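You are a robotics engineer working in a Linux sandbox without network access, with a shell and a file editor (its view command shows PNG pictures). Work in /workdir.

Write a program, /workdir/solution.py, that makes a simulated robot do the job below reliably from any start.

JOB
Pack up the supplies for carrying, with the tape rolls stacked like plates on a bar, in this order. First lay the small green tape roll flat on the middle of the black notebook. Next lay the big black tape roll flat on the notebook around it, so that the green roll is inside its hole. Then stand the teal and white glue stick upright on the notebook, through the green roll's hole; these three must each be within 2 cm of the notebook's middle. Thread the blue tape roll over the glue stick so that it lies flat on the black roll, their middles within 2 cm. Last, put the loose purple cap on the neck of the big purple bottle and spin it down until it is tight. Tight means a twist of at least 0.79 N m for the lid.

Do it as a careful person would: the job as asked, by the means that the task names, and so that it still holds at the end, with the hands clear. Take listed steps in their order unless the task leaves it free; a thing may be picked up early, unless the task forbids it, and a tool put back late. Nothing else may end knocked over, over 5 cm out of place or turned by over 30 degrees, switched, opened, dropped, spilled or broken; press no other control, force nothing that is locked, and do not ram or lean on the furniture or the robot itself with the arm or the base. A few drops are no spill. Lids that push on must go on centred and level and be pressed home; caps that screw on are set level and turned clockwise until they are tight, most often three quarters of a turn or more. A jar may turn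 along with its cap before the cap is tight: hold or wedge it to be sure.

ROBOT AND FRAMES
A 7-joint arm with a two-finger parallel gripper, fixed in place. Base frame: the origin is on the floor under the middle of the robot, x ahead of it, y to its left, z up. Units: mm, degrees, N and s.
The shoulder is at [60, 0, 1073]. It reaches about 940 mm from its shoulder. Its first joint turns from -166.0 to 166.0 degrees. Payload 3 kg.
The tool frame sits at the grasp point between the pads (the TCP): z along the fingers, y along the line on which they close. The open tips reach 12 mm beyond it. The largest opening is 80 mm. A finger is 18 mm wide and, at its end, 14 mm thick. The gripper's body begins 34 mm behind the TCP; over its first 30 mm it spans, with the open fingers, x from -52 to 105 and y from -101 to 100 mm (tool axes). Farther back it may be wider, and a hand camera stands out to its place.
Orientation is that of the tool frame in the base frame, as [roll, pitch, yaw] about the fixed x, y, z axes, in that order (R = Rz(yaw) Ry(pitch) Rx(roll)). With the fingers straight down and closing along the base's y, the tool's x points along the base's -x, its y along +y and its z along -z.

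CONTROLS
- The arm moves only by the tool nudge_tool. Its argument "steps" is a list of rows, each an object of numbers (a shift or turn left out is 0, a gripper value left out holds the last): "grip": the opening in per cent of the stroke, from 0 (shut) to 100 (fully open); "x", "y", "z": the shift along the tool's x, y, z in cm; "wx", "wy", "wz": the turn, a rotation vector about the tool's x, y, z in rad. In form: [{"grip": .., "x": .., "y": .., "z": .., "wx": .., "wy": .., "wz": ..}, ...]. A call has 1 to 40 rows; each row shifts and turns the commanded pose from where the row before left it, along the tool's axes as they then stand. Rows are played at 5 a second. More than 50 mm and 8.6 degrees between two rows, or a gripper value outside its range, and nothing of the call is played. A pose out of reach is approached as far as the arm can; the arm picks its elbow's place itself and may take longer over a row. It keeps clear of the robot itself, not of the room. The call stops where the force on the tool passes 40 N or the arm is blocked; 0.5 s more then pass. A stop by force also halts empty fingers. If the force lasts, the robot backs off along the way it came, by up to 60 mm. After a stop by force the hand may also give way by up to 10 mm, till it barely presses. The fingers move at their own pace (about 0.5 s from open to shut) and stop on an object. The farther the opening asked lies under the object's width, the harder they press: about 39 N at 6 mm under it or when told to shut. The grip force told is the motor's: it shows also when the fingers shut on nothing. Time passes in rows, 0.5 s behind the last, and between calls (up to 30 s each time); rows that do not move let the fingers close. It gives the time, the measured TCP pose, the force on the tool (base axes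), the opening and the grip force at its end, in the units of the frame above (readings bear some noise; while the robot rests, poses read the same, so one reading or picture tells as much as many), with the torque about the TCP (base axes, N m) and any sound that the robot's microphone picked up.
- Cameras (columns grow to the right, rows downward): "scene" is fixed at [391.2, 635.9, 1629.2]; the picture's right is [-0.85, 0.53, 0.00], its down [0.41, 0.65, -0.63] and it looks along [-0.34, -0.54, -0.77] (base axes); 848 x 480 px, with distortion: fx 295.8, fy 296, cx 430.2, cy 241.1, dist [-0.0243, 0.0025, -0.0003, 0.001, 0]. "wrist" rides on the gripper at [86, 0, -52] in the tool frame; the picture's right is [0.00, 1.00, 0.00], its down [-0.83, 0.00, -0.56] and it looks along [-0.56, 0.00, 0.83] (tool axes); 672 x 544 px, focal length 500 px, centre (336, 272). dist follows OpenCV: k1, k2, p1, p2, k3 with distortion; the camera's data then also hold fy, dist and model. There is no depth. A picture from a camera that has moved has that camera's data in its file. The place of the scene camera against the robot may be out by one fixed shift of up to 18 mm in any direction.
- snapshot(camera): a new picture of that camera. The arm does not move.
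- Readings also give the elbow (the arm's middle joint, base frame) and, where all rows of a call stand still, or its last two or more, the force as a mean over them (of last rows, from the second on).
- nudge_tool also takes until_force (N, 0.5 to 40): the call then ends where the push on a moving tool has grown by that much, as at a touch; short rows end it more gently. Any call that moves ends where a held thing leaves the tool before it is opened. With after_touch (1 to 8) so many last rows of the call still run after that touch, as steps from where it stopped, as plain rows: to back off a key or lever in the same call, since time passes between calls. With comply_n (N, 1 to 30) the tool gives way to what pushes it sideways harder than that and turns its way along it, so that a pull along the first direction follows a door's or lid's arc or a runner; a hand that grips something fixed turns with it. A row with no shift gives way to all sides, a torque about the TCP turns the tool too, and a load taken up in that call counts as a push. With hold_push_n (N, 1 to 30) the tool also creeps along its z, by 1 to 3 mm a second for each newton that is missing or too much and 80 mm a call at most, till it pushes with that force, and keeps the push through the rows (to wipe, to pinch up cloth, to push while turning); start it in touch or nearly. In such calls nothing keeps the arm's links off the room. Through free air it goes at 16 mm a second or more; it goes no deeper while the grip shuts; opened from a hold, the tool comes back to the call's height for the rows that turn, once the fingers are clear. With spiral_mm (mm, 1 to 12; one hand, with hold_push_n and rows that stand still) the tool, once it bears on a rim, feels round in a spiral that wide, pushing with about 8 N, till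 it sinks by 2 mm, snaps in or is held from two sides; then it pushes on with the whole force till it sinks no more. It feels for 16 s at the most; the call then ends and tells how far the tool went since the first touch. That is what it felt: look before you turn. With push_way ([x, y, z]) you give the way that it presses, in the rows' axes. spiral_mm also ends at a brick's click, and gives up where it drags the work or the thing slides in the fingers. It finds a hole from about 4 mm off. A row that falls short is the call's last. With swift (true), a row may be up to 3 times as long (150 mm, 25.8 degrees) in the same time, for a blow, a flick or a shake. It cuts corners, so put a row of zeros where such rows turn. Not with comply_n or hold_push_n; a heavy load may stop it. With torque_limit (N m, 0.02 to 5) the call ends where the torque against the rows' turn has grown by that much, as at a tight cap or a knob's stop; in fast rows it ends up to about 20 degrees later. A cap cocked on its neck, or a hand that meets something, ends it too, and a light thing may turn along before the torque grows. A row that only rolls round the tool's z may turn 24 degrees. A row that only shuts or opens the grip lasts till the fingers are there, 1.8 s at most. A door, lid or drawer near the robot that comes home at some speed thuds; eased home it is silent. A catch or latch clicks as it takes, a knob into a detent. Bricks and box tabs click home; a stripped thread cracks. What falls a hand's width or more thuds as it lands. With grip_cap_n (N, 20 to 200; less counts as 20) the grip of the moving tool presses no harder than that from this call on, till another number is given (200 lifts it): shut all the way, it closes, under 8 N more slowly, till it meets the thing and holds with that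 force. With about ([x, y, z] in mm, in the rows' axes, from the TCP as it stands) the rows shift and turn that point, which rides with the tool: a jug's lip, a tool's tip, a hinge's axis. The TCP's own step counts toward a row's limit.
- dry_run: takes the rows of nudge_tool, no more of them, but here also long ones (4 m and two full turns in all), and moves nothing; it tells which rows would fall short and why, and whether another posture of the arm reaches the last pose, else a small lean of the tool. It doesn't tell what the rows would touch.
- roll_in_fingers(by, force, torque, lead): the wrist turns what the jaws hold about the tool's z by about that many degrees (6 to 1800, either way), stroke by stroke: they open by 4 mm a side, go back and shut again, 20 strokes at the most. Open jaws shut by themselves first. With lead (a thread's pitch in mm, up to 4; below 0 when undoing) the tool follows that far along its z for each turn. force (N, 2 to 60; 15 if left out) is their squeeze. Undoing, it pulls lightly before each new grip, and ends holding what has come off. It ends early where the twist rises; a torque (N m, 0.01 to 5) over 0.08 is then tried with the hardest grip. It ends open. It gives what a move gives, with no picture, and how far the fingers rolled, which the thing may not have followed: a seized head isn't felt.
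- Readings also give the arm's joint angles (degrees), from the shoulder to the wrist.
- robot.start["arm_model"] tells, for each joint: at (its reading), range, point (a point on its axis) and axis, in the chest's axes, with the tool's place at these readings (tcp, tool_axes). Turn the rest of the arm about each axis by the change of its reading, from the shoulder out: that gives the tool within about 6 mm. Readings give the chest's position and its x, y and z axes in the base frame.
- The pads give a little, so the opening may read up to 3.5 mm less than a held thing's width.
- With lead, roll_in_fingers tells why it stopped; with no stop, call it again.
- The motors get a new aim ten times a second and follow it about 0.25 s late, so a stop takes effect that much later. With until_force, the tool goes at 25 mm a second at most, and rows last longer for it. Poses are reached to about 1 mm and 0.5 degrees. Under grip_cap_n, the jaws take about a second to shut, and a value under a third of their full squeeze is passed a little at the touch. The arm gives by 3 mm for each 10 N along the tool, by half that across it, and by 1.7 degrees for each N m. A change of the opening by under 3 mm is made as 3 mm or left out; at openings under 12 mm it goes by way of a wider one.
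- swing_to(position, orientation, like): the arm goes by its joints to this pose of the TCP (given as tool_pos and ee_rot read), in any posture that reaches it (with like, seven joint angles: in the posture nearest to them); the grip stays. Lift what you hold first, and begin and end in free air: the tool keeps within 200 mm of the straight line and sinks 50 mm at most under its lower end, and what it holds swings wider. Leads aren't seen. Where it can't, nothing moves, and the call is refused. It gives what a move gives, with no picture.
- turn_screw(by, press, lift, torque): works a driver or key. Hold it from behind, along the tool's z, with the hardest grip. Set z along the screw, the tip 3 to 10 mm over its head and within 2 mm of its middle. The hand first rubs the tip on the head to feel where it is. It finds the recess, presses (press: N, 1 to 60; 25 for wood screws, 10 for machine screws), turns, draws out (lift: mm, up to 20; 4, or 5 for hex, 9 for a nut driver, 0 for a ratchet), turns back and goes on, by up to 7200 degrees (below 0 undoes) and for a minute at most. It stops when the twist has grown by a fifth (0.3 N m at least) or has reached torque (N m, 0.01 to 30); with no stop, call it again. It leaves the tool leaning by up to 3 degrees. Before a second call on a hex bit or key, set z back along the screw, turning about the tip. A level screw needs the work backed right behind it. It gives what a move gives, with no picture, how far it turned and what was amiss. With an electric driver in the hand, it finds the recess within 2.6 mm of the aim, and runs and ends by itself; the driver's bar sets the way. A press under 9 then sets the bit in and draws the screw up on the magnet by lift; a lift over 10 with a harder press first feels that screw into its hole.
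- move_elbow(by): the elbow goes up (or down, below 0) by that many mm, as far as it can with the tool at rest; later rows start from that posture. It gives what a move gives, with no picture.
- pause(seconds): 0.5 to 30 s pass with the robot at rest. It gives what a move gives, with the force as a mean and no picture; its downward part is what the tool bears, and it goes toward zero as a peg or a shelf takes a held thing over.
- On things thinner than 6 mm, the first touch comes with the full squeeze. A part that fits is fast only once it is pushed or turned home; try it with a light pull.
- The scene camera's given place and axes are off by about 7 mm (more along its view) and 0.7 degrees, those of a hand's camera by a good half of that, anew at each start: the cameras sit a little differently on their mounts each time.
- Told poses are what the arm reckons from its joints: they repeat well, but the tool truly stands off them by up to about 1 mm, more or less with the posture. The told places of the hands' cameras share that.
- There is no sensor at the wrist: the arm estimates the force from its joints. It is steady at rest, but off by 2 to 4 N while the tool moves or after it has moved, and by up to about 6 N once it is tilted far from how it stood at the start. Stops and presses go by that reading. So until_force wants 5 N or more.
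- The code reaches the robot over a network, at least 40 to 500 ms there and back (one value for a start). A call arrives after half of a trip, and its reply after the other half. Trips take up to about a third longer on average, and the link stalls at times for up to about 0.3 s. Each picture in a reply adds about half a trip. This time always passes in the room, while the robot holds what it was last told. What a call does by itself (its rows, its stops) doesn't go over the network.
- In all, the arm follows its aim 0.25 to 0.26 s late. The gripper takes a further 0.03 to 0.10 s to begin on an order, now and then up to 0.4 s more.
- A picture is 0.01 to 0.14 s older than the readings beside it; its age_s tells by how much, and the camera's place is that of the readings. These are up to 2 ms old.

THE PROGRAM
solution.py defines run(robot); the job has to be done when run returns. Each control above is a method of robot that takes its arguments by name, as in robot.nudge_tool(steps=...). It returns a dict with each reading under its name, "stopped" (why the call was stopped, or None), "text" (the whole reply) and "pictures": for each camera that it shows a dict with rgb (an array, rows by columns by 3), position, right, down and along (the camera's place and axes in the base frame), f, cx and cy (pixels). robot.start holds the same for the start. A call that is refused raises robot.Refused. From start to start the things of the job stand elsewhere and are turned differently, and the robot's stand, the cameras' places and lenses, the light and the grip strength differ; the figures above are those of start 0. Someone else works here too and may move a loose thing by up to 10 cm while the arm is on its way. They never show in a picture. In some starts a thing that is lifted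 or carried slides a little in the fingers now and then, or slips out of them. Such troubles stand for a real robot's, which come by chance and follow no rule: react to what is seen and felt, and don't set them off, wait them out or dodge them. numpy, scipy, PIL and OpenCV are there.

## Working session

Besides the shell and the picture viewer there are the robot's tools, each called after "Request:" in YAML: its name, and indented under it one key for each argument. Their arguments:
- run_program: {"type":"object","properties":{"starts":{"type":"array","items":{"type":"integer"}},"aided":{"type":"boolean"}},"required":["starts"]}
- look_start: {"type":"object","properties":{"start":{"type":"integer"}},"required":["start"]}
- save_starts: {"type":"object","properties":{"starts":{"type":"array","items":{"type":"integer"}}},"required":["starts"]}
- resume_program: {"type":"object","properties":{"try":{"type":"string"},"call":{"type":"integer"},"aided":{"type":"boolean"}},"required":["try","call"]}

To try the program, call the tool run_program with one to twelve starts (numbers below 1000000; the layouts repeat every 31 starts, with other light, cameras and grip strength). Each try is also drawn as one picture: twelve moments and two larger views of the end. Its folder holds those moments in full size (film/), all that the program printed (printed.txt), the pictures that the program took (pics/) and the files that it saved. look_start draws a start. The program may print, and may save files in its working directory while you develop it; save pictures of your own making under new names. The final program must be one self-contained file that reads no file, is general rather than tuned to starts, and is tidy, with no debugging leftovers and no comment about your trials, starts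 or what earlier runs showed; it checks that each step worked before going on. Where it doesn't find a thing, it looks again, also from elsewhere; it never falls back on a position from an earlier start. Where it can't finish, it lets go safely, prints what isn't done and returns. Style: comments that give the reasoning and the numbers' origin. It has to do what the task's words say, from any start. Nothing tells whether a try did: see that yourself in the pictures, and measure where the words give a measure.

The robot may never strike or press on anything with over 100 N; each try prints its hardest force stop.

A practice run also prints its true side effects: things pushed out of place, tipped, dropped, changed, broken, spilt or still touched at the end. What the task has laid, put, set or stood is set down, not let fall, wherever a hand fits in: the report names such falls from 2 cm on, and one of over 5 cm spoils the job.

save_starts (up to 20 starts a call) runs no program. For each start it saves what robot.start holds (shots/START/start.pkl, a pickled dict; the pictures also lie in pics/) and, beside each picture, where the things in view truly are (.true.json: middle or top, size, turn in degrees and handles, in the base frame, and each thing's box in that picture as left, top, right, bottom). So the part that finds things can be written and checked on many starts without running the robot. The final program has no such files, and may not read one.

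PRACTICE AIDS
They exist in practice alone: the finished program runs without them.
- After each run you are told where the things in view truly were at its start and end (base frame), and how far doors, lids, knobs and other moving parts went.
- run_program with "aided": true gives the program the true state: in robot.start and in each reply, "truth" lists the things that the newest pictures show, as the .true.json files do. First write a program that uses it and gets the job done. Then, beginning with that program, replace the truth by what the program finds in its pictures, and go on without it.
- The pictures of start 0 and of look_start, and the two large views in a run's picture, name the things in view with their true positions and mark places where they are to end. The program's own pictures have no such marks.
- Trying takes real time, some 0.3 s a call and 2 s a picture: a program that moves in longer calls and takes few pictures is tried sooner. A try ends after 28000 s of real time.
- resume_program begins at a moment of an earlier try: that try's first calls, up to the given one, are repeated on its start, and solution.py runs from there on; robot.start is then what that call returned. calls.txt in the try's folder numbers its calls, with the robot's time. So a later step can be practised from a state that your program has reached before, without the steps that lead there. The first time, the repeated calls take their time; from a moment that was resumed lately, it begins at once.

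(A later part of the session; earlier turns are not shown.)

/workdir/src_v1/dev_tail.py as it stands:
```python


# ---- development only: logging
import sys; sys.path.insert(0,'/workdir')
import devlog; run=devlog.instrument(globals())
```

```bash
cd /workdir && : > mode.txt && ls && wc -l src/*.py && cat build.sh && cat src/p1_motion.py
```

```text
__pycache__
build.sh
capx.py
data.py
dev.py
devlog.py
dial2.py
dial3.py
dial4.py
dialx.py
ev.sh
fk.py
lib.py
mkstate.py
mode.txt
mont.py
pics
plan_fail.pkl
pr.sh
replay.py
runs
score.py
shots
showlog.py
solution.py
src
src_v1
start0
state.pkl
stub_stack.py
summ.py
t1.py
t10.py
t11.py
t12.py
t2.py
t3.py
t4.py
t5.py
t6.py
t7.py
t8.py
t9.py
tb.py
tg.py
tg2.py
tg3.py
tg4.py
th.py
tmp.png
tmp_scene.png
tmp_scene10.png
tmp_scene5.png
v
vis.py
    5 src/dev_tail.py
  224 src/p1_motion.py
  311 src/p2_vision.py
  219 src/p3_bench.py
  325 src/p4_job.py
  230 src/p5_run.py
 1314 total
#!/bin/bash
# build.sh [dev]
cd /workdir; cat src/p[0-9]_*.py > solution.py; [ "$1" = dev ] && cat src/dev_tail.py >> solution.py; python3 -m pyflakes solution.py 2>/dev/null; python3 -c "import runpy; runpy.run_path('solution.py')"; wc -l solution.py
import collections
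import contextlib
import copy

import cv2
import numpy as np
from scipy import ndimage
from scipy.interpolate import interp1d
from scipy.sparse.csgraph import dijkstra
from scipy.spatial import ConvexHull
from scipy.spatial.transform import Rotation

UP = np.array([0.0, 0.0, 1.0])
DOWN = np.diag([-1.0, 1.0, -1.0])       # tool axes with the fingers down and the camera facing ahead
SHOULDER = np.array([60.0, 0.0, 1073.0])
UPPER_ARM, FOREARM = 326.6, 392.8       # shoulder-elbow and elbow-wrist, from the arm model
WRIST_BACK, WRIST_ASIDE = 207.0, 88.0   # the wrist's centre lies so far behind and beside the TCP
REACH = UPPER_ARM + FOREARM - 14        # a fully stretched arm tracks and feels badly
SPIN_RANGE = (-100.0, 185.0)            # joint 7 allows -119 to 209; near its ends the elbow swings out
TIP = 12.0                              # the fingertips reach this far beyond the TCP
STROKE = 80.0
MARGIN = 15.0                           # mm kept from everything on the way


class Trouble(Exception):
    """A step did not work out; the caller looks again and retries, or gives up."""


def turn(vector_deg):
    return Rotation.from_rotvec(np.asarray(vector_deg, float), degrees=True).as_matrix()


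def unit(v):
    return v / np.maximum(np.linalg.norm(v, axis=-1, keepdims=True), 1e-9)


def heading(deg):
    return np.array([np.cos(np.radians(deg)), np.sin(np.radians(deg)), 0.0])


def azimuth(p):
    p = np.asarray(p, float)
    return np.degrees(np.arctan2(p[..., 1] - SHOULDER[1], p[..., 0] - SHOULDER[0]))


def wrap(deg, middle=0.0, period=360.0):
    return (deg - middle + period / 2) % period - period / 2 + middle


def flat_distance(a, b):
    return float(np.hypot(a[0] - b[0], a[1] - b[1]))


# A pose is [x, y, z, spin, roll, pitch]. Spin is the hand's yaw counted from the direction in which
# the arm reaches, so it is what joint 7 has to do, and straight lines between poses keep that joint in
# its range. Roll and pitch tilt the hand in its own yawed frame: while they stay, a held thing stays level.

def axes_of(q):
    q = np.asarray(q, float)
    yaw = (azimuth(q) + q[..., 3])[..., None] * UP
    tilt = np.stack([q[..., 4], q[..., 5], np.zeros_like(q[..., 4])], -1)
    return turn(yaw) @ turn(tilt) @ DOWN


def pose_of(p, axes):
    quaternion = Rotation.from_matrix(axes @ DOWN).as_quat()
    yaw = np.degrees(2 * np.arctan2(quaternion[..., 2:3], quaternion[..., 3:]))
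    tilt = Rotation.from_matrix(turn(-yaw * UP) @ axes @ DOWN).as_rotvec(degrees=True)
    return np.concatenate([p, wrap(yaw - azimuth(p)[..., None], np.mean(SPIN_RANGE)), tilt[..., :2]], -1)


def raised(q, dz):
    return q + np.array([0, 0, dz, 0, 0, 0.0])


def sample_path(corners, step, angle=6.0):
    """Poses along straight lines between the corners, at most `step` mm and `angle` degrees apart."""
    poses = [corners[0]]
    for a, b in zip(corners, corners[1:]):
        swing = abs(azimuth(b) - azimuth(a) + b[3] - a[3]) + np.linalg.norm(b[4:] - a[4:])
        count = max(1, int(np.ceil(max(np.linalg.norm(b[:3] - a[:3]) / step, swing / angle))))
        poses += [a + (b - a) * (i + 1) / count for i in range(count)]
    return np.array(poses)


def hand_balls(opening):
    """Balls (x, y, z, radius; tool axes) that cover the underside of the hand and its fingers."""
    body = [(x, y, -47, 13) for x in (-39, -19, 0, 20) for y in np.linspace(-88, 88, 10)]
    camera = [(x, y, -47, 13) for x in (45, 70, 93) for y in (-13, 13)]
    fingers = [(0, side * (opening / 2 + half), z, max(half, 10))
               for side in (-1, 1) for z, half in ((2, 7), (-20, 13))]
    return np.array(body + camera + fingers, float)


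def arm_balls(poses, axes):
    """Balls over wrist and forearm with the elbow up, and how far the wrist is from the shoulder."""
    along = axes[:, :, 2]
    flange = poses[:, :3] - WRIST_BACK * along
    out = unit((flange - SHOULDER) * [1, 1, 0])
    out = unit(out - along * np.sum(out * along, 1, keepdims=True))
    wrist = flange - WRIST_ASIDE * out
    span = np.linalg.norm(wrist - SHOULDER, axis=1, keepdims=True)
    line = (wrist - SHOULDER) / span
    run = (UPPER_ARM ** 2 - FOREARM ** 2 + span ** 2) / (2 * span)
    elbow = SHOULDER + run * line + np.sqrt(np.maximum(UPPER_ARM ** 2 - run ** 2, 0)) * unit(UP - line * line[:, 2:])
    back, left = unit(elbow - wrist), np.cross(out, along)
    # The forearm passes the wrist on its left side, and so stands out farther there.
    parts = [(flange + 125 * along, 52), (flange + 70 * along, 58), (flange, 60), (wrist, 62),
             (wrist + 70 * left, 62), (wrist + 80 * left + 75 * back, 45), (wrist + 60 * left + 150 * back, 50),
             (wrist + 230 * back, 65), (wrist + 310 * back, 70)]
    balls = np.stack([np.column_stack([centre, np.full(len(poses), radius)]) for centre, radius in parts], 1)
    return balls, span[:, 0]


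def clearance(poses, tool_balls, posts):
    """For each pose, the least gap between arm, hand and load and the obstacles; it shrinks near the arm's limits too.

    Obstacles are upright posts (x, y, radius, top) that stand on the counter."""
    poses = np.atleast_2d(poses)
    axes = axes_of(poses)
    arm, span = arm_balls(poses, axes)
    centres = poses[:, None, :3] + np.einsum('nij,kj->nki', axes, tool_balls[:, :3])
    centres = np.concatenate([centres, arm[:, :, :3]], 1)
    radii = np.concatenate([tool_balls[:, 3], arm[0, :, 3]])
    gap = np.full(len(poses), 100.0)
    posts = posts[posts[:, 3] > (centres[:, :, 2] - radii).min() - 60]
    if len(posts):
        aside = np.hypot(centres[:, :, None, 0] - posts[:, 0], centres[:, :, None, 1] - posts[:, 1]) - posts[:, 2]
        above = centres[:, :, None, 2] - posts[:, 3]
        apart = np.hypot(np.maximum(aside, 0), np.maximum(above, 0)) + np.minimum(np.maximum(aside, above), 0)
        gap = np.minimum(gap, (apart - radii[:, None]).min((1, 2)))
    room = np.hypot(poses[:, 0] - SHOULDER[0], poses[:, 1] - SHOULDER[1]) - 270   # nearer, the arm folds up
    return np.minimum(gap, MARGIN + 3 * np.minimum(REACH - span, room))


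def plan(start, goal, tool_balls, posts, toll):
    """The corners of a short and low way between two poses; `toll` prices each mm by where it lies.

    Random poses near the straight way make a road map, whose edges are checked in full only as they are needed."""
    dice = np.random.default_rng(0)
    for count, spread in ((120, 1.0), (300, 2.0)):
        nodes = start + np.clip(dice.uniform(-0.4, 1.4, (count, 1)), 0, 1) * (goal - start)
        nodes += spread * dice.uniform(0, 1, (count, 1)) * dice.normal(size=(count, 6)) * [110, 110, 0, 70, 0, 8]
        nodes[:, 2] += spread * 220 * dice.uniform(0, 1, count) ** 2
        nodes[:, 3] = np.clip(nodes[:, 3], *SPIN_RANGE)
        nodes = np.vstack([raised(end, dz) for end in (start, goal) for dz in (25, 60, 110, 170, 240)] + [nodes])
        nodes = np.vstack([start, goal, nodes[clearance(nodes, tool_balls, posts) >= MARGIN]])
        # An end that lies close to something may be left or reached, but never by coming closer still.
        needed = np.minimum(clearance(nodes, tool_balls, posts), MARGIN) - 1
        price = toll(nodes)
        lengths = np.linalg.norm((nodes[:, None] - nodes) * [1, 1, 1, 1.5, 3, 3], axis=2)
        linked = lengths <= np.sort(lengths, 1)[:, min(20, len(nodes) - 1), None]
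        linked[:12] = True   # the ends and the poses above them
        first, second = np.nonzero(np.triu(linked | linked.T, 1))
        free = clearance((nodes[first] + nodes[second]) / 2, tool_balls, posts) >= np.minimum(needed[first], needed[second])
        costs = np.full(lengths.shape, np.inf)
        costs[first[free], second[free]] = 30 + (lengths * (price[:, None] + price) / 2)[first[free], second[free]]
        costs, checked = np.minimum(costs, costs.T), set()
        while (before := dijkstra(costs, indices=0, return_predecessors=True)[1])[1] >= 0:
            way = [1]
            while way[0] != 0:
                way.insert(0, before[way[0]])
            for i, j in set(zip(way, way[1:])) - checked:
                checked.add((i, j))
                gaps = clearance(sample_path([nodes[i], nodes[j]], 15, 8), tool_balls, posts)
                if gaps.min() < min(needed[i], needed[j]):
                    costs[i, j] = costs[j, i] = np.inf
            if np.isfinite(costs[way[:-1], way[1:]]).all():
                return nodes[way[1:]]
    raise Trouble('there is no free way for the arm')


class Arm:
    """The robot's controls, with the commanded pose kept track of: every call's rows start from that."""

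    def __init__(self, robot):
        self.robot = robot
        self.reading = robot.start
        self.aim = self.measured()

    def measured(self):
        axes = Rotation.from_euler('xyz', self.reading['ee_rot'], degrees=True).as_matrix()
        return pose_of(np.array(self.reading['tool_pos'], float), axes)

    @property
    def width(self):
        return self.reading['width']

    def play(self, rows, **options):
        """Plays rows; tells whether they all ran, unstopped and within reach."""
        self.reading = self.robot.nudge_tool(steps=rows, **options)
        return not self.reading['stopped'] and not any(key.startswith('out of reach') for key in self.reading)

    def move(self, *corners, step=40.0, **options):
        """Goes through the given poses; tells whether it got there."""
        poses = sample_path([self.aim, *corners], step)
        axes = axes_of(poses)
        shifts = np.einsum('nji,nj->ni', axes[:-1], np.diff(poses[:, :3], axis=0)) / 10
        turns = Rotation.from_matrix(axes[:-1].transpose(0, 2, 1) @ axes[1:]).as_rotvec()
        rows = [dict(zip(('x', 'y', 'z', 'wx', 'wy', 'wz'), map(float, [*s, *t]))) for s, t in zip(shifts, turns)]
        for first in range(0, len(rows), 40):
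            if not self.play(rows[first:first + 40], **options):
                self.aim = self.measured()
                return False
        self.aim = poses[-1]
        return True

    def grip(self, opening):
        self.play([{'grip': 100 * min(opening, STROKE) / STROKE}])

    def swing(self, pose):
        """Goes by the joints, into the posture with the elbow straight up; for free air only."""
        angles = Rotation.from_matrix(axes_of(pose)).as_euler('xyz', degrees=True)
        like = [float(azimuth(pose)), -10, 0, 95, 0, 90, float(-pose[3])]
        try:
            self.reading = self.robot.swing_to(position=pose[:3].tolist(), orientation=angles.tolist(), like=like)
            self.aim = self.measured()
        except self.robot.Refused:   # rows go as far as the arm can
            self.move(pose)

    def raise_elbow(self):
        """The elbow lags sideways in wide moves, whereas the planning counts on it being up."""
        if abs(np.cross(heading(azimuth(self.aim)), np.array(self.reading['elbow']) - SHOULDER)[2]) > 45:
            self.reading = self.robot.move_elbow(by=120)
```

```bash
cd /workdir && cat src/p2_vision.py
```

```text
# Seeing. Everything is found with the hand camera by laying a model's outline over the picture.
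# A place is a 4 x 4 matrix: a thing's axes (z along its own axis) and its middle.

def place_of(centre, axes=np.eye(3)):
    centre, axes = np.asarray(centre, float), np.asarray(axes, float)
    place = np.zeros(np.broadcast_shapes(centre.shape[:-1], axes.shape[:-2]) + (4, 4))
    place[..., :3, :3], place[..., :3, 3], place[..., 3, 3] = axes, centre, 1
    return place


def tool_place(q):
    return place_of(np.asarray(q)[..., :3], axes_of(q))


def apply(place, points):
    return points @ np.swapaxes(place[..., :3, :3], -1, -2) + place[..., None, :3, 3]


def tilt_of(place):
    return float(np.degrees(np.arccos(np.clip(place[2, 2], -1, 1))))


def squared(place, across):
    """The same place of a round thing, turned about the thing's own axis till its y points the way `across`."""
    x = unit(np.cross(across, place[:3, 2]))
    return place_of(place[:3, 3], np.column_stack([x, np.cross(place[:3, 2], x), place[:3, 2]]))


# The hand camera's right, down and viewing axes and its place in the tool frame, as specified.
MOUNT = place_of([86.3, 0, -52.3], np.array([[0, 1, 0], [-0.8264, 0, -0.5631], [-0.5631, 0, 0.8264]]).T)


def ramp(x, none, full):
    return np.clip((x - none) / (full - none), 0, 1)


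# Colours are told by r = log(R/G) and b = log(B/G), which shade and exposure leave alone. Under the room's
# warm light (r, b) is about: wood (0.4, -0.5), grey and white (0.15, -0.1), green tape (-0.35, -0.55),
# teal (-0.5, -0.05), blue tape (-0.2, 0.45), purple (0.5, 0.6). Each ramp lies between two of these.
COLOURS = {
    'green': lambda r, b, v: ramp(r, 0.22, -0.1) * ramp(b, -0.18, -0.36),
    'teal': lambda r, b, v: ramp(r, 0.0, -0.3) * ramp(b, -0.42, -0.25) * ramp(b, 0.25, 0.12),
    'blue': lambda r, b, v: ramp(b - r, -0.1, 0.4) * ramp(b, 0.0, 0.2),
    'purple': lambda r, b, v: ramp(b, -0.1, 0.3) * ramp(r, 0.05, 0.25),
    'grey': lambda r, b, v: ramp(r - b, 0.62, 0.36) * ramp(r - b, -0.15, 0.0) * ramp(abs(r + b), 0.5, 0.3),
    'black': lambda r, b, v: COLOURS['grey'](r, b, v) * ramp(v, 190, 120),
    'white': lambda r, b, v: COLOURS['grey'](r, b, v) * ramp(v, 80, 130),
    'dark': lambda r, b, v: -np.log(v) / 0.6,   # an edge counts fully where one side is 1.8 times as bright
    'warm': lambda r, b, v: r - b,
    'wood': lambda r, b, v: ramp(r - b, 0.4, 0.6) * ramp(r, 0.15, 0.25) * ramp(r, 0.8, 0.65) * ramp(v, 45, 65),
}


class View:
    """A picture of the hand camera, with the hand and its load blanked out."""

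    def __init__(self, picture, mount_error=np.zeros(3), hand=()):
        told = place_of(picture['position'], np.array([picture[k] for k in ('right', 'down', 'along')]).T)
        self.tool = told @ np.linalg.inv(MOUNT)
        self.camera = self.tool @ place_of(mount_error) @ MOUNT
        self.focal, self.middle = picture['f'], np.array([picture['cx'], picture['cy']]) - 0.5
        smooth = cv2.GaussianBlur(picture['rgb'].astype(np.float32), (0, 0), 0.8) + 6   # 6 tames grain in the dark
        red, green, blue = cv2.split(smooth)
        self.channels = np.log(red / green), np.log(blue / green), red
        self.maps = {}
        self.free = np.ones(red.shape, np.float32)
        self.free = self.without([apply(self.tool, corners) for corners in hand]).free

    def pixels(self, local):
        return (local[..., :2] * (self.focal / np.maximum(local[..., 2:], 1)) + self.middle).astype(np.float32)

    def without(self, solids):
        """The same view with the given solids, each the hull of some points, blanked out as well."""
        view = copy.copy(self)
        view.free = self.free.copy()
        for corners in solids:
            local = apply(np.linalg.inv(self.camera), corners)
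            if local[:, 2].max() > 1:
                cv2.fillConvexPoly(view.free, cv2.convexHull(np.clip(self.pixels(local), -2e4, 2e4).astype(np.int32)), 0)
        return view

    def sample(self, colour, pixels):
        if colour != 'free' and colour not in self.maps:
            self.maps[colour] = COLOURS[colour](*self.channels).astype(np.float32)
        return np.vstack([cv2.remap(self.maps.get(colour, self.free), part, None, cv2.INTER_LINEAR)
                          for part in np.array_split(pixels, len(pixels) // 30000 + 1)])

    def at(self, colour, points):
        return self.sample(colour, self.pixels(apply(np.linalg.inv(self.camera), points)))


def finger_corners(opening):
    """Boxes round the fingertips and the thicker fingers behind them, with 1 mm to spare."""
    return [np.array([(x, side * (opening / 2 + y), z) for x in (-half, half) for y in (-1, thick) for z in span])
            for side in (-1, 1) for half, thick, span in ((10.5, 15, (-7, 10.5)), (12, 27, (-30, -6)))]


class Shape:
    """A thing's edges and faces, in its own axes.

    An edge point has the thing's colour on its inner side and something else on its outer side. It shows
    when just one of the two surfaces that meet there faces the camera."""

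    def __init__(self, colour, radius, height, hole=0.0):
        self.colour, self.radius, self.height, self.hole = colour, radius, height, hole
        self.edges = []
        self.faces = np.zeros((0, 3))   # points that must show the thing's colour

    def edge(self, colour, points, outward, first, second=np.zeros(3)):
        self.edges.append((colour, *(np.broadcast_to(v, points.shape) for v in (points, outward, first, second))))
        return self

    def wall(self, colour, rim, outward, top=None, bottom=None, sides=(), slant=0):
        """The outline of an upright wall: the far part of its top, the near part of its foot, its flanks.

        With `slant`, the ends are probed aslant, so that they also tell when the thing lies on its side."""
        for z, end in ((top, UP), (bottom, -UP)):
            if z is not None:
                self.edge(colour, rim + z * UP, unit(outward + slant * end), outward, end)
        for z in sides:
            self.edge(colour, rim + z * UP, outward, outward + np.roll(outward, 1, 0), outward + np.roll(outward, -1, 0))
        return self

    def showing(self, *points):
        self.faces = np.vstack(points)
        return self

    def half_height(self, tilt):
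        return self.height / 2 * abs(np.cos(np.radians(tilt))) + self.radius * np.sin(np.radians(tilt))


def circle(count):
    return np.array([heading(a) for a in np.arange(count) * 360 / count])


def rounded_box(length, width, corner, per_side):
    """Points round a rectangle with rounded corners, and the outward directions there."""
    points, outward = [], []
    half = np.array([length / 2 - corner, width / 2 - corner, 0])
    for way in (0, 90, 180, 270):
        ends = [half * np.sign(heading(way + a)) for a in (-45, 45)]
        bend = [heading(way + a) for a in (15, 30, 45, 60, 75) if corner > 10]
        points += [p + corner * heading(way) for p in np.linspace(*ends, per_side + 2)[1:-1]]
        points += [ends[1] + corner * w for w in bend]
        outward += [heading(way)] * per_side + bend
    return np.array(points), np.array(outward)


def roll_shape(colour, radius, height, hole):
    """A roll of tape; the pale card core, 3 mm thick round the hole, is its clearest mark."""
    ring, top, core = circle(48), height / 2 * UP, hole + 3.1
    shape = Shape(colour, radius, height, hole).showing(circle(16) * (radius + core) / 2 + top)
    shape.edge(colour, ring * core + top, -ring, UP).edge('dark', ring * core + top, -ring, UP)
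    if colour == 'black':   # its glossy flank mirrors the counter, so only its top has an outline
        return shape.edge(colour, ring * (radius - 0.3) + top, ring, UP)
    return shape.wall(colour, ring * (radius - 0.3), ring, height / 2, -height / 2)


def make_shapes():
    """The things of the job, in mm. Outlines are where the colour ends, a little inside glossy flanks."""
    ring = circle(36)
    glue = Shape('teal', 12.5, 97).showing(np.outer([36, 42, 46], UP), circle(6) * 7 + 44 * UP)
    glue.wall('teal', ring * 11.8, ring, 47.2, slant=0.8).wall('teal', ring * 11.3, ring, sides=np.linspace(16, 42, 5))
    glue.edge('teal', ring * 12 + 12.6 * UP, -UP, ring)
    glue.wall('white', ring * 11.8, ring, bottom=-48.5, slant=0.8).wall('white', ring * 12.3, ring, sides=np.linspace(-42, 6, 6))
    cap = Shape('purple', 29, 40).showing(circle(8) * 22, circle(8) * 22 + 18 * UP)
    cap.wall('purple', ring * 28.2, ring, 18.8, -20, np.linspace(-16, 14, 5), 0.8)
    notebook = Shape('black', 130, 13).showing(rounded_box(120, 180, 10, 3)[0], rounded_box(50, 80, 10, 2)[0])
    notebook.wall('black', *rounded_box(148, 207, 0, 16), 6.5, -6.5)
    # The bottle's origin is the middle of its foot; the mouth is a shape of its own, on the same axis.
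    bottle = Shape('purple', 85, 0).showing(np.outer(np.arange(150, 240, 10), UP))
    bottle.wall('purple', *rounded_box(160, 90, 28, 5), bottom=2, sides=(30, 60, 90, 120))
    mouth = Shape('purple', 26, 0).showing(circle(12) * 22 - 20 * UP).edge('dark', ring * 25.7, ring, UP)
    # In the hand, little of the black roll's top is in sight, and its flank stands out against the counter.
    held_black = roll_shape('black', 57.5, 48, 38).wall('dark', circle(48) * 57.2, circle(48), None, -24, (-12, 0, 12))
    return {'green': roll_shape('green', 31, 19, 17.3), 'black': roll_shape('black', 57.5, 48, 38),
            'blue': roll_shape('blue', 56, 25, 38), 'glue': glue, 'cap': cap, 'notebook': notebook,
            'bottle': bottle, 'mouth': mouth, 'held black': held_black}


SHAPES = make_shapes()
MOUTH_HEIGHT = 252.5   # above the bottle's foot
# How much of an outline must be borne out. Teal is the glue stick's alone, but its white half is often in shade;
# the bottle has many purple curves that resemble its mouth.
GOOD_MATCH = collections.defaultdict(lambda: 0.48, glue=0.38, mouth=0.6)


def outline_match(view, shape, places, slack, need=0.6):
    """For each place, how well the outline fits to within `slack` mm (0 to 1), and the share of it in sight.

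    Hidden parts count as misses only as far as less than the share `need` is in sight."""
    local = np.linalg.inv(view.camera) @ places
    eye = -np.einsum('nji,nj->ni', local[:, :3, :3], local[:, :3, 3])
    total, seen, due = np.zeros((3, len(places)))
    for colour, points, outward, first, second in shape.edges:
        shows = (eye @ first.T > np.sum(points * first, 1)) != (eye @ second.T > np.sum(points * second, 1))
        used = shows.any(0)
        if not used.any():
            continue
        shows, centres = shows[:, used], apply(local, points[used])
        # Probes at mixed distances give the match a peak rather than a plateau.
        reach = np.maximum(slack * np.resize([0.5, 1.3, 0.9], used.sum()), 1.3 * centres[..., 2] / view.focal)
        step = reach[..., None] * (outward[used] @ local[:, :3, :3].transpose(0, 2, 1))
        inner, outer = view.pixels(centres - step), view.pixels(centres + step)
        free = shows & (view.sample('free', inner) + view.sample('free', outer) > 1.99)
        total += np.sum(free * np.clip(view.sample(colour, inner) - view.sample(colour, outer), -0.5, 1), 1)
        seen += free.sum(1)
        due += shows.sum(1)
    return total / np.maximum(seen, need * due + 1e-9), seen / np.maximum(due, 1)


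def face_match(view, shape, places):
    pixels = view.pixels(apply(np.linalg.inv(view.camera) @ places, shape.faces))
    free = view.sample('free', pixels)
    return np.sum(free * view.sample(shape.colour, pixels), 1) / np.maximum(free.sum(1), 0.4 * len(shape.faces))


def refine(view, shape, place, spread, slacks=(3, 1.6, 0.8), need=0.6, frame=np.eye(3), prior=0.0):
    """Improves a place by the cross-entropy method; gives it with its match.

    `spread` holds the first search's width for shifts (mm) and turns (degrees) in the axes of `frame`.
    With `prior`, moves that the picture does not ask for are avoided."""
    dice = np.random.default_rng(0)
    spread = np.asarray(spread, float)

    def moved(changes):
        shifts, turns = np.hsplit(changes * spread, 2)
        return place_of(place[:3, 3] + shifts @ frame.T, turn(turns @ frame.T) @ place[:3, :3])

    def match(changes, slack):
        return outline_match(view, shape, moved(changes), slack, need)[0]

    mean, scatter = np.zeros(6), np.eye(6)
    for slack in np.repeat(slacks, 4):
        changes = dice.multivariate_normal(mean, scatter, 200) * (spread > 0)
        best = changes[np.argsort(prior * np.sum(changes ** 2, 1) - match(changes, slack))[:24]]
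        scatter = 0.8 * (best - mean).T @ (best - mean) / len(best) + 0.2 * scatter + 1e-5 * np.eye(6)
        mean = best.mean(0)
    return moved(mean[None])[0], float(match(mean[None], slacks[-1])[0])


def search(view, shape, level, yaws, tilt, around=None, within=1100.0, need=0.6):
    """The best few places for a thing whose middle is at the height `level`, with their matches."""
    step, axes = max(3.0, shape.radius / 12), turn([0, tilt, 0])
    around = view.camera[:3, 3] if around is None else around
    span = np.arange(-within, within + 1, step)
    grid = np.stack(np.meshgrid(around[0] + span, around[1] + span, level), -1)[:, :, 0]
    # Only places near pixels of the thing's colour are worth a try.
    heart = axes @ shape.faces.mean(0)
    hits = (view.at(shape.colour, grid + heart[2] * UP) > 0.5) & (view.at('free', grid + heart[2] * UP) > 0.5)
    size = int(2 * np.linalg.norm(shape.faces @ axes.T - heart[2] * UP, axis=1).min() / step) + 3
    centres = grid[ndimage.maximum_filter(hits, size)]
    if not len(centres):
        return []
    places = np.concatenate([place_of(centres, turn(yaw * UP) @ axes) for yaw in yaws])
    places = places[face_match(view, shape, places) > 0.6]
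    if not len(places):
        return []
    matches = np.concatenate([outline_match(view, shape, part, 1.2 * step, need)[0]
                              for part in np.array_split(places, len(places) // 4000 + 1)])
    found = []
    while len(found) < 3 and matches.max() > 0.25:
        best = places[np.argmax(matches)]
        found.append((best, matches.max()))
        matches[np.linalg.norm(places[:, :2, 3] - best[:2, 3], axis=1) < shape.radius] = 0
    return found


def calibrate(pictures, opening):
    """The shift of the camera from its told place, in tool axes, from where the dark finger pads show.

    In the mean of several pictures the fingers stay sharp while the room blurs away."""
    view = View({**pictures[0], 'rgb': np.mean([p['rgb'] for p in pictures], 0)})
    pads = Shape('dark', 0, 0)
    for side in (-1, 1):
        back = np.linspace([9.4, side * (opening / 2 + 8.7), -6], [9.4, side * (opening / 2 + 8.7), 7], 18)
        tip = np.linspace([9.4, side * (opening / 2 + 2), 9.2], [9.4, side * (opening / 2 + 7.5), 9.2], 12)
        pads.edge('dark', back, [0, side, 0], [1, 0, 0]).edge('dark', tip, UP, [1, 0, 0])
    place, match = refine(view, pads, view.tool, [4, 4, 4, 0, 0, 0], (5, 2.5, 1, 0.4), 0.9, view.tool[:3, :3])
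    return -(np.linalg.inv(view.tool) @ place)[:3, 3], match


class Dial:
    """Tells how the bottle is turned under the hand, from its outline in pictures taken at known spins."""

    def __init__(self, views):
        self.known, self.depths = list(views), np.array([self.depth(view) for view in views.values()])
        self.spins = np.arange(min(views) - 6, max(views) + 6, 0.25)

    @staticmethod
    def depth(view):
        """How far each pixel lies inside the bottle's outline; the picture's last quarter shows only cap and fingers."""
        patches = ndimage.label(COLOURS['purple'](*view.channels)[:len(view.free) * 3 // 4] > 0.5)[0]
        inside = ndimage.binary_fill_holes(patches == 1 + np.argmax(np.bincount(patches.ravel(), minlength=2)[1:]))
        return ndimage.distance_transform_edt(inside) - ndimage.distance_transform_edt(~inside)

    def read(self, view):
        """The spin at which the bottle, as it stood at first, looked like this; good to about a degree."""
        depth = self.depth(view)
        rows, columns = np.nonzero(np.abs(depth) <= 1)
        misfits = interp1d(self.known, self.depths[:, rows, columns], axis=0, fill_value='extrapolate')(self.spins)
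        # Hand and bottle give by a few mm. That shifts and scales the outline, and must not pass for a turn.
        down, right = np.array(np.gradient(cv2.GaussianBlur(depth, (0, 0), 2)))[:, rows, columns]
        gives, weights = np.column_stack([down, right, down * rows + right * columns]), np.ones(len(rows))
        for _ in range(5):   # parts of the outline that fit badly count ever less
            rest = misfits - (misfits * weights) @ np.linalg.pinv(gives * weights[:, None]).T @ gives.T
            best = np.argmin(np.sum((rest * weights) ** 2, 1))
            weights = 1 / np.hypot(1, rest[best] / 1.5)
        return float(self.spins[best])
```

```bash
cd /workdir && cat src/p3_bench.py
```

```text
def stacked_height(*names):
    return sum(SHAPES[name].height for name in names)


# The heights above the counter at which a thing may rest.
SUPPORTS = (0, stacked_height('notebook'), stacked_height('notebook', 'green'), stacked_height('notebook', 'black'))
UNMOVED = ('notebook', 'mouth')   # these are never carried, so they stay flat on the counter
# The tilts at which a thing is sought: one that has fallen may lean on another, or lie on its side.
TILTS = {'green': (0, 25), 'black': (0, 25), 'blue': (0, 25), 'glue': (0, 30, 60, 90), 'cap': (0, 25, 90),
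         'notebook': (0,), 'mouth': (0,)}
FLIP = place_of(np.zeros(3), DOWN)


def corners_of(name, place, spare):
    """Points whose hull covers a thing, with `spare` mm all round."""
    shape = SHAPES[name]
    if name == 'notebook':
        return apply(place, rounded_box(155 + 2 * spare, 210 + 2 * spare, 0, 2)[0])
    if name == 'mouth':
        body = rounded_box(165 + 2 * spare, 92 + 2 * spare, 28, 2)[0] - MOUTH_HEIGHT * UP
        return apply(place, np.vstack([body, body + 200 * UP, circle(8) * (32 + spare) + 2 * spare * UP]))
    return apply(place, np.vstack([circle(16) * (shape.radius + spare) + end * (shape.height / 2 + spare) * UP
                                   for end in (-1, 1)]))


def parts_of(name, place):
    """A thing as convex parts: a roll is cut into sectors, so that its hole stays open."""
    shape = SHAPES[name]
    if not shape.hole:
        return [corners_of(name, place, 1)]
    return [apply(place, np.array([radius * heading(way + side) + end * shape.height / 2 * UP for side in (0, 20)
                                   for radius in (shape.hole, shape.radius) for end in (-1, 1)]))
            for way in range(0, 360, 20)]


def level_grid(step, level):
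    """Points of a level plane over all that the arm can reach."""
    span = np.arange(-1100, 1100, step)
    return np.stack(np.meshgrid(SHOULDER[0] + span, SHOULDER[1] + span, level), -1)[:, :, 0]


def counter_height(views):
    """The height at which neighbouring pictures agree best on the grain of the wood."""
    def agreement(level):
        grid, grains = level_grid(5.0, level), []
        for view in views:
            shade, wood = view.at('dark', grid), cv2.erode(view.at('wood', grid) * view.at('free', grid), np.ones((5, 5)))
            grains.append(np.clip(shade - cv2.GaussianBlur(shade, (0, 0), 1.5), -0.05, 0.05) * wood)
        return sum(np.sum(a * b) for a, b in zip(grains, grains[1:]))

    rough = max(np.arange(700, 1060, 10.0), key=agreement)   # from a low table up to the shoulder
    return float(max(rough + np.arange(-8, 9, 2), key=agreement))


class Bench:
    """What is known of the counter and of the things on it."""

    def __init__(self, views):
        self.level = counter_height(views)
        self.places = {}                  # where each thing was last seen; the bottle goes by its mouth
        self.clutter = np.zeros((0, 4))   # posts that cover everything else
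        grid = level_grid(10.0, self.level)
        # The varnished wood is far more orange than floor and walls.
        warmth = np.max([view.at('warm', grid) * (view.at('free', grid) > 0.99) for view in views], 0)
        patches = ndimage.label(ndimage.binary_opening(warmth > np.percentile(warmth[warmth > 0], 90) - 0.3, iterations=2))[0]
        largest = patches == 1 + np.argmax(np.bincount(patches.ravel())[1:])
        self.edge = ConvexHull(grid[largest][:, :2]).equations
        # The big rolls' known sizes tell their distance, and so the counter's height, to about 2 mm.
        levels = [self.level]
        for name in ('black', 'blue'):
            for view in views if self.find_afar(name, views) else ():
                place, match = refine(view, SHAPES[name], self.places[name], [6, 6, 8, 0, 0, 0], (5, 3, 1.6, 1), 0.9)
                levels += [place[2, 3] - SHAPES[name].height / 2] * (match >= GOOD_MATCH[name])
        self.level = float(np.median(levels))

    def overhang(self, points):
        """How far points lie beyond the counter's edge; below 0 over the counter."""
        return np.max(points[..., :2] @ self.edge[:, :2].T + self.edge[:, 2], -1)

    def resting_level(self, name, tilt=0):
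        return self.level + (MOUTH_HEIGHT if name == 'mouth' else SHAPES[name].half_height(tilt))

    def toppled(self, name):
        return tilt_of(self.places[name]) > 35

    def on_counter(self, name):
        return tilt_of(self.places[name]) < 6 and self.places[name][2, 3] < self.resting_level(name) + 7

    def candidates(self, name, view, tilts, supports, **where):
        """Rough places of a thing that rests at one of the tilts on one of the supports, the best first."""
        if name == 'cap' and 'mouth' in self.places:   # parts of the bottle can pass for the cap
            view = view.without([corners_of('mouth', self.places['mouth'], 0)])
        found = []
        for tilt in tilts:
            yaws = range(0, 360, 12 if tilt > 45 else 30) if tilt else range(0, 180, 10 if name == 'notebook' else 180)
            for support in supports:
                found += search(view, SHAPES[name], self.resting_level(name, tilt) + support, yaws, tilt, **where)
        return [place for place, _ in sorted(found, key=lambda pair: -pair[1]) if self.overhang(place[:3, 3]) < 0]

    def find_afar(self, name, views, tilts=(0,)):
        """Looks for a thing on the counter in wide views; tells whether it was there."""
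        found = [refine(view, SHAPES[name], place, [4, 4, 0, 0, 0, 4 * (name == 'notebook' or tilt_of(place) > 0)], (4, 2.5))
                 for view in views for place in self.candidates(name, view, tilts, (0,))[:3]]
        place, match = max(found, key=lambda pair: pair[1], default=(None, 0))
        if match >= GOOD_MATCH[name]:
            self.note(name, place, views)
        return match >= GOOD_MATCH[name]

    def unhidden(self, view, name, place):
        """The view without whatever stands before the named thing, if that is at the place."""
        eye, foot = view.camera[:3, 3], place[2, 3] - SHAPES[name].half_height(tilt_of(place))
        solids = [part for other in self.places if other != name for part in parts_of(other, self.places[other])]
        return view.without([part for part in solids if part[:, 2].max() > foot + 25
                             and flat_distance(part.mean(0), eye) < flat_distance(place[:3, 3], eye) + 10])

    def share_in_sight(self, name, view):
        return outline_match(self.unhidden(view, name, self.places[name]), SHAPES[name], self.places[name][None], 2)[1][0]

    def find_near(self, name, view):
        """Looks for a thing in a close view, where it should be and else round about; tells whether it was there."""
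        shape, believed, oblong = SHAPES[name], self.places[name], name == 'notebook'
        # The notebook has a ragged spiral on one side, and is too large to be all in sight.
        slacks, need = ((6, 4, 3), 0.3) if oblong else ((4, 2, 1), 0.45)

        def fit(place):
            level = place_of(place[:3, 3], turn(azimuth(place[:3, 0] + SHOULDER) * UP))
            clear = self.unhidden(view, name, place)
            best = refine(clear, shape, level, [4, 4, 2.5 * (not oblong), 0, 0, 2 * oblong], slacks, need)
            if name in UNMOVED or best[1] > 0.85:
                return best
            # Only a clearly better fit shows that the thing leans or lies.
            tilted, match = refine(clear, shape, place, [5, 5, 6, 7, 7, 0], (7, 5) + slacks, need, place[:3, :3])
            return (tilted, match - 0.12) if match - 0.12 > best[1] and tilt_of(tilted) > 4 else best

        place, match = fit(believed)
        if match < GOOD_MATCH[name] + 0.15:
            others = self.candidates(name, view, TILTS[name], (0,) if name in UNMOVED else SUPPORTS,
                                     around=believed[:3, 3], within=300, need=need)
            place, match = max([(place, match)] + [fit(other) for other in others[:4]], key=lambda pair: pair[1])
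        if match < GOOD_MATCH[name]:
            return False
        tilt = 90 * round(tilt_of(place) / 90)
        rise = place[2, 3] - self.resting_level(name, tilt)
        support = min(SUPPORTS, key=lambda height: abs(height - rise))
        if abs(tilt_of(place) - tilt) < 4 and abs(rise - support) < 7:
            # Against the wood a roll's outline is sharp enough to improve the counter's height. Everywhere
            # else the height of what a thing rests on is better known than its distance from the camera.
            self.level += rise / 2 * (support == 0 and shape.hole > 0)
            ray = place[:3, 3] - view.camera[:3, 3]
            centre = place[:3, 3] + ray * (self.resting_level(name, tilt) + support - place[2, 3]) / ray[2]
            place = place_of(centre, place[:3, :3])
            place = refine(self.unhidden(view, name, place), shape, place, [2, 2, 0, 0, 0, 0], slacks[1:], need)[0]
        self.note(name, place, [view])
        return True

    def tell_ends(self, view):
        """Finds which end of the cap is the open one; tells whether either faced the camera enough for that."""
        place = self.places['cap']
        facing = unit(view.camera[:3, 3] - place[:3, 3]) @ place[:3, 2]
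        inner, rim = (view.at('dark', apply(place, circle(24) * radius + 20 * np.sign(facing) * UP)[None]) for radius in (21, 27.5))
        # Inside, the open end is about half as bright as its rim, whereas the top is of one shade.
        if (np.percentile(inner, 70) - np.median(rim) > 0.7) == (facing > 0):
            self.places['cap'] = place @ FLIP
        return abs(facing) > 0.25

    def note(self, name, place, views):
        if name == 'cap' and name in self.places and place[:3, 2] @ self.places[name][:3, 2] < 0:
            place = place @ FLIP   # its outline is the same both ways up
        if name == 'mouth':
            # The round mouth tells nothing of how the bottle is turned; its body does.
            if name in self.places and flat_distance(place[:3, 3], self.places[name][:3, 3]) < 20:
                place = place_of(place[:3, 3], self.places[name][:3, :3])
            else:
                feet = place_of(place[:3, 3] - MOUTH_HEIGHT * UP, turn(np.outer(range(0, 180, 4), UP)))
                matches = np.sum([np.prod(outline_match(view, SHAPES['bottle'], feet, 8), 0) for view in views], 0)
                place = place_of(place[:3, 3], feet[np.argmax(matches), :3, :3])
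        self.places[name] = place

    def map_clutter(self, views):
        """Covers all other things with posts: a column is taken as filled for as long as no view sees wood through it."""
        views = [view.without([corners_of(name, place, 10) for name, place in self.places.items()]) for view in views]
        grid = level_grid(10.0, self.level)

        def sight(points):
            free = np.array([view.at('free', points) > 0.99 for view in views])
            return free, np.any(free & np.array([view.at('wood', points) > 0.5 for view in views]), 0)

        bare = ndimage.binary_erosion(sight(grid)[1]).astype(np.uint8)
        filled, top = self.overhang(grid) < -10, np.zeros(bare.shape)
        stands = np.zeros_like(filled)
        for height in range(10, 300, 10):
            points = grid + height * UP
            free, clear = sight(points)
            filled &= ~clear & (free.sum(0) >= 2)
            top[filled] = height
            # A flat cloth fills columns too, but only a standing thing hides wood that another view sees.
            for view, sees in zip(views, free):
                eye = view.camera[:3, 3]
                behind = eye + (points - eye) * (eye[2] - self.level) / (eye[2] - self.level - height)
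                cells = ((behind - grid[0, 0])[..., :2] / 10).astype(np.float32)
                stands |= filled & sees & (cv2.remap(bare, cells, None, cv2.INTER_NEAREST) > 0)
        tops = ndimage.maximum_filter(top * stands * (top >= 30), 2)[::2, ::2]
        spots = grid[::2, ::2][tops > 0] - 5
        self.clutter = np.column_stack([spots[:, :2], np.full(len(spots), 20), self.level + 10 + tops[tops > 0]])

    def posts(self, skip=(), floor=True):
        """All obstacles as posts. The floor is as high as the notebook, which also covers pens and the like."""
        posts = [(0, 0, 5000, self.level + stacked_height('notebook'))] if floor else []
        for name, place in self.places.items():
            if name == 'mouth':
                # The body is 165 x 92 mm and ends 17 mm under the mouth; the collar stands 31 mm over it.
                posts += [(*point[:2], 48, point[2]) for point in apply(place, np.array([[x, 0, -17] for x in (-38, 0, 38)]))]
                posts += [(*place[:2, 3], 32, place[2, 3] + 31)] * (name not in skip)
            elif name != 'notebook' and name not in skip:
                points = corners_of(name, place, 0)
                posts.append((*place[:2, 3], np.linalg.norm(points[:, :2] - place[:2, 3], axis=1).max(), points[:, 2].max()))
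        return np.vstack([np.reshape(posts, (-1, 4)), self.clutter])
```

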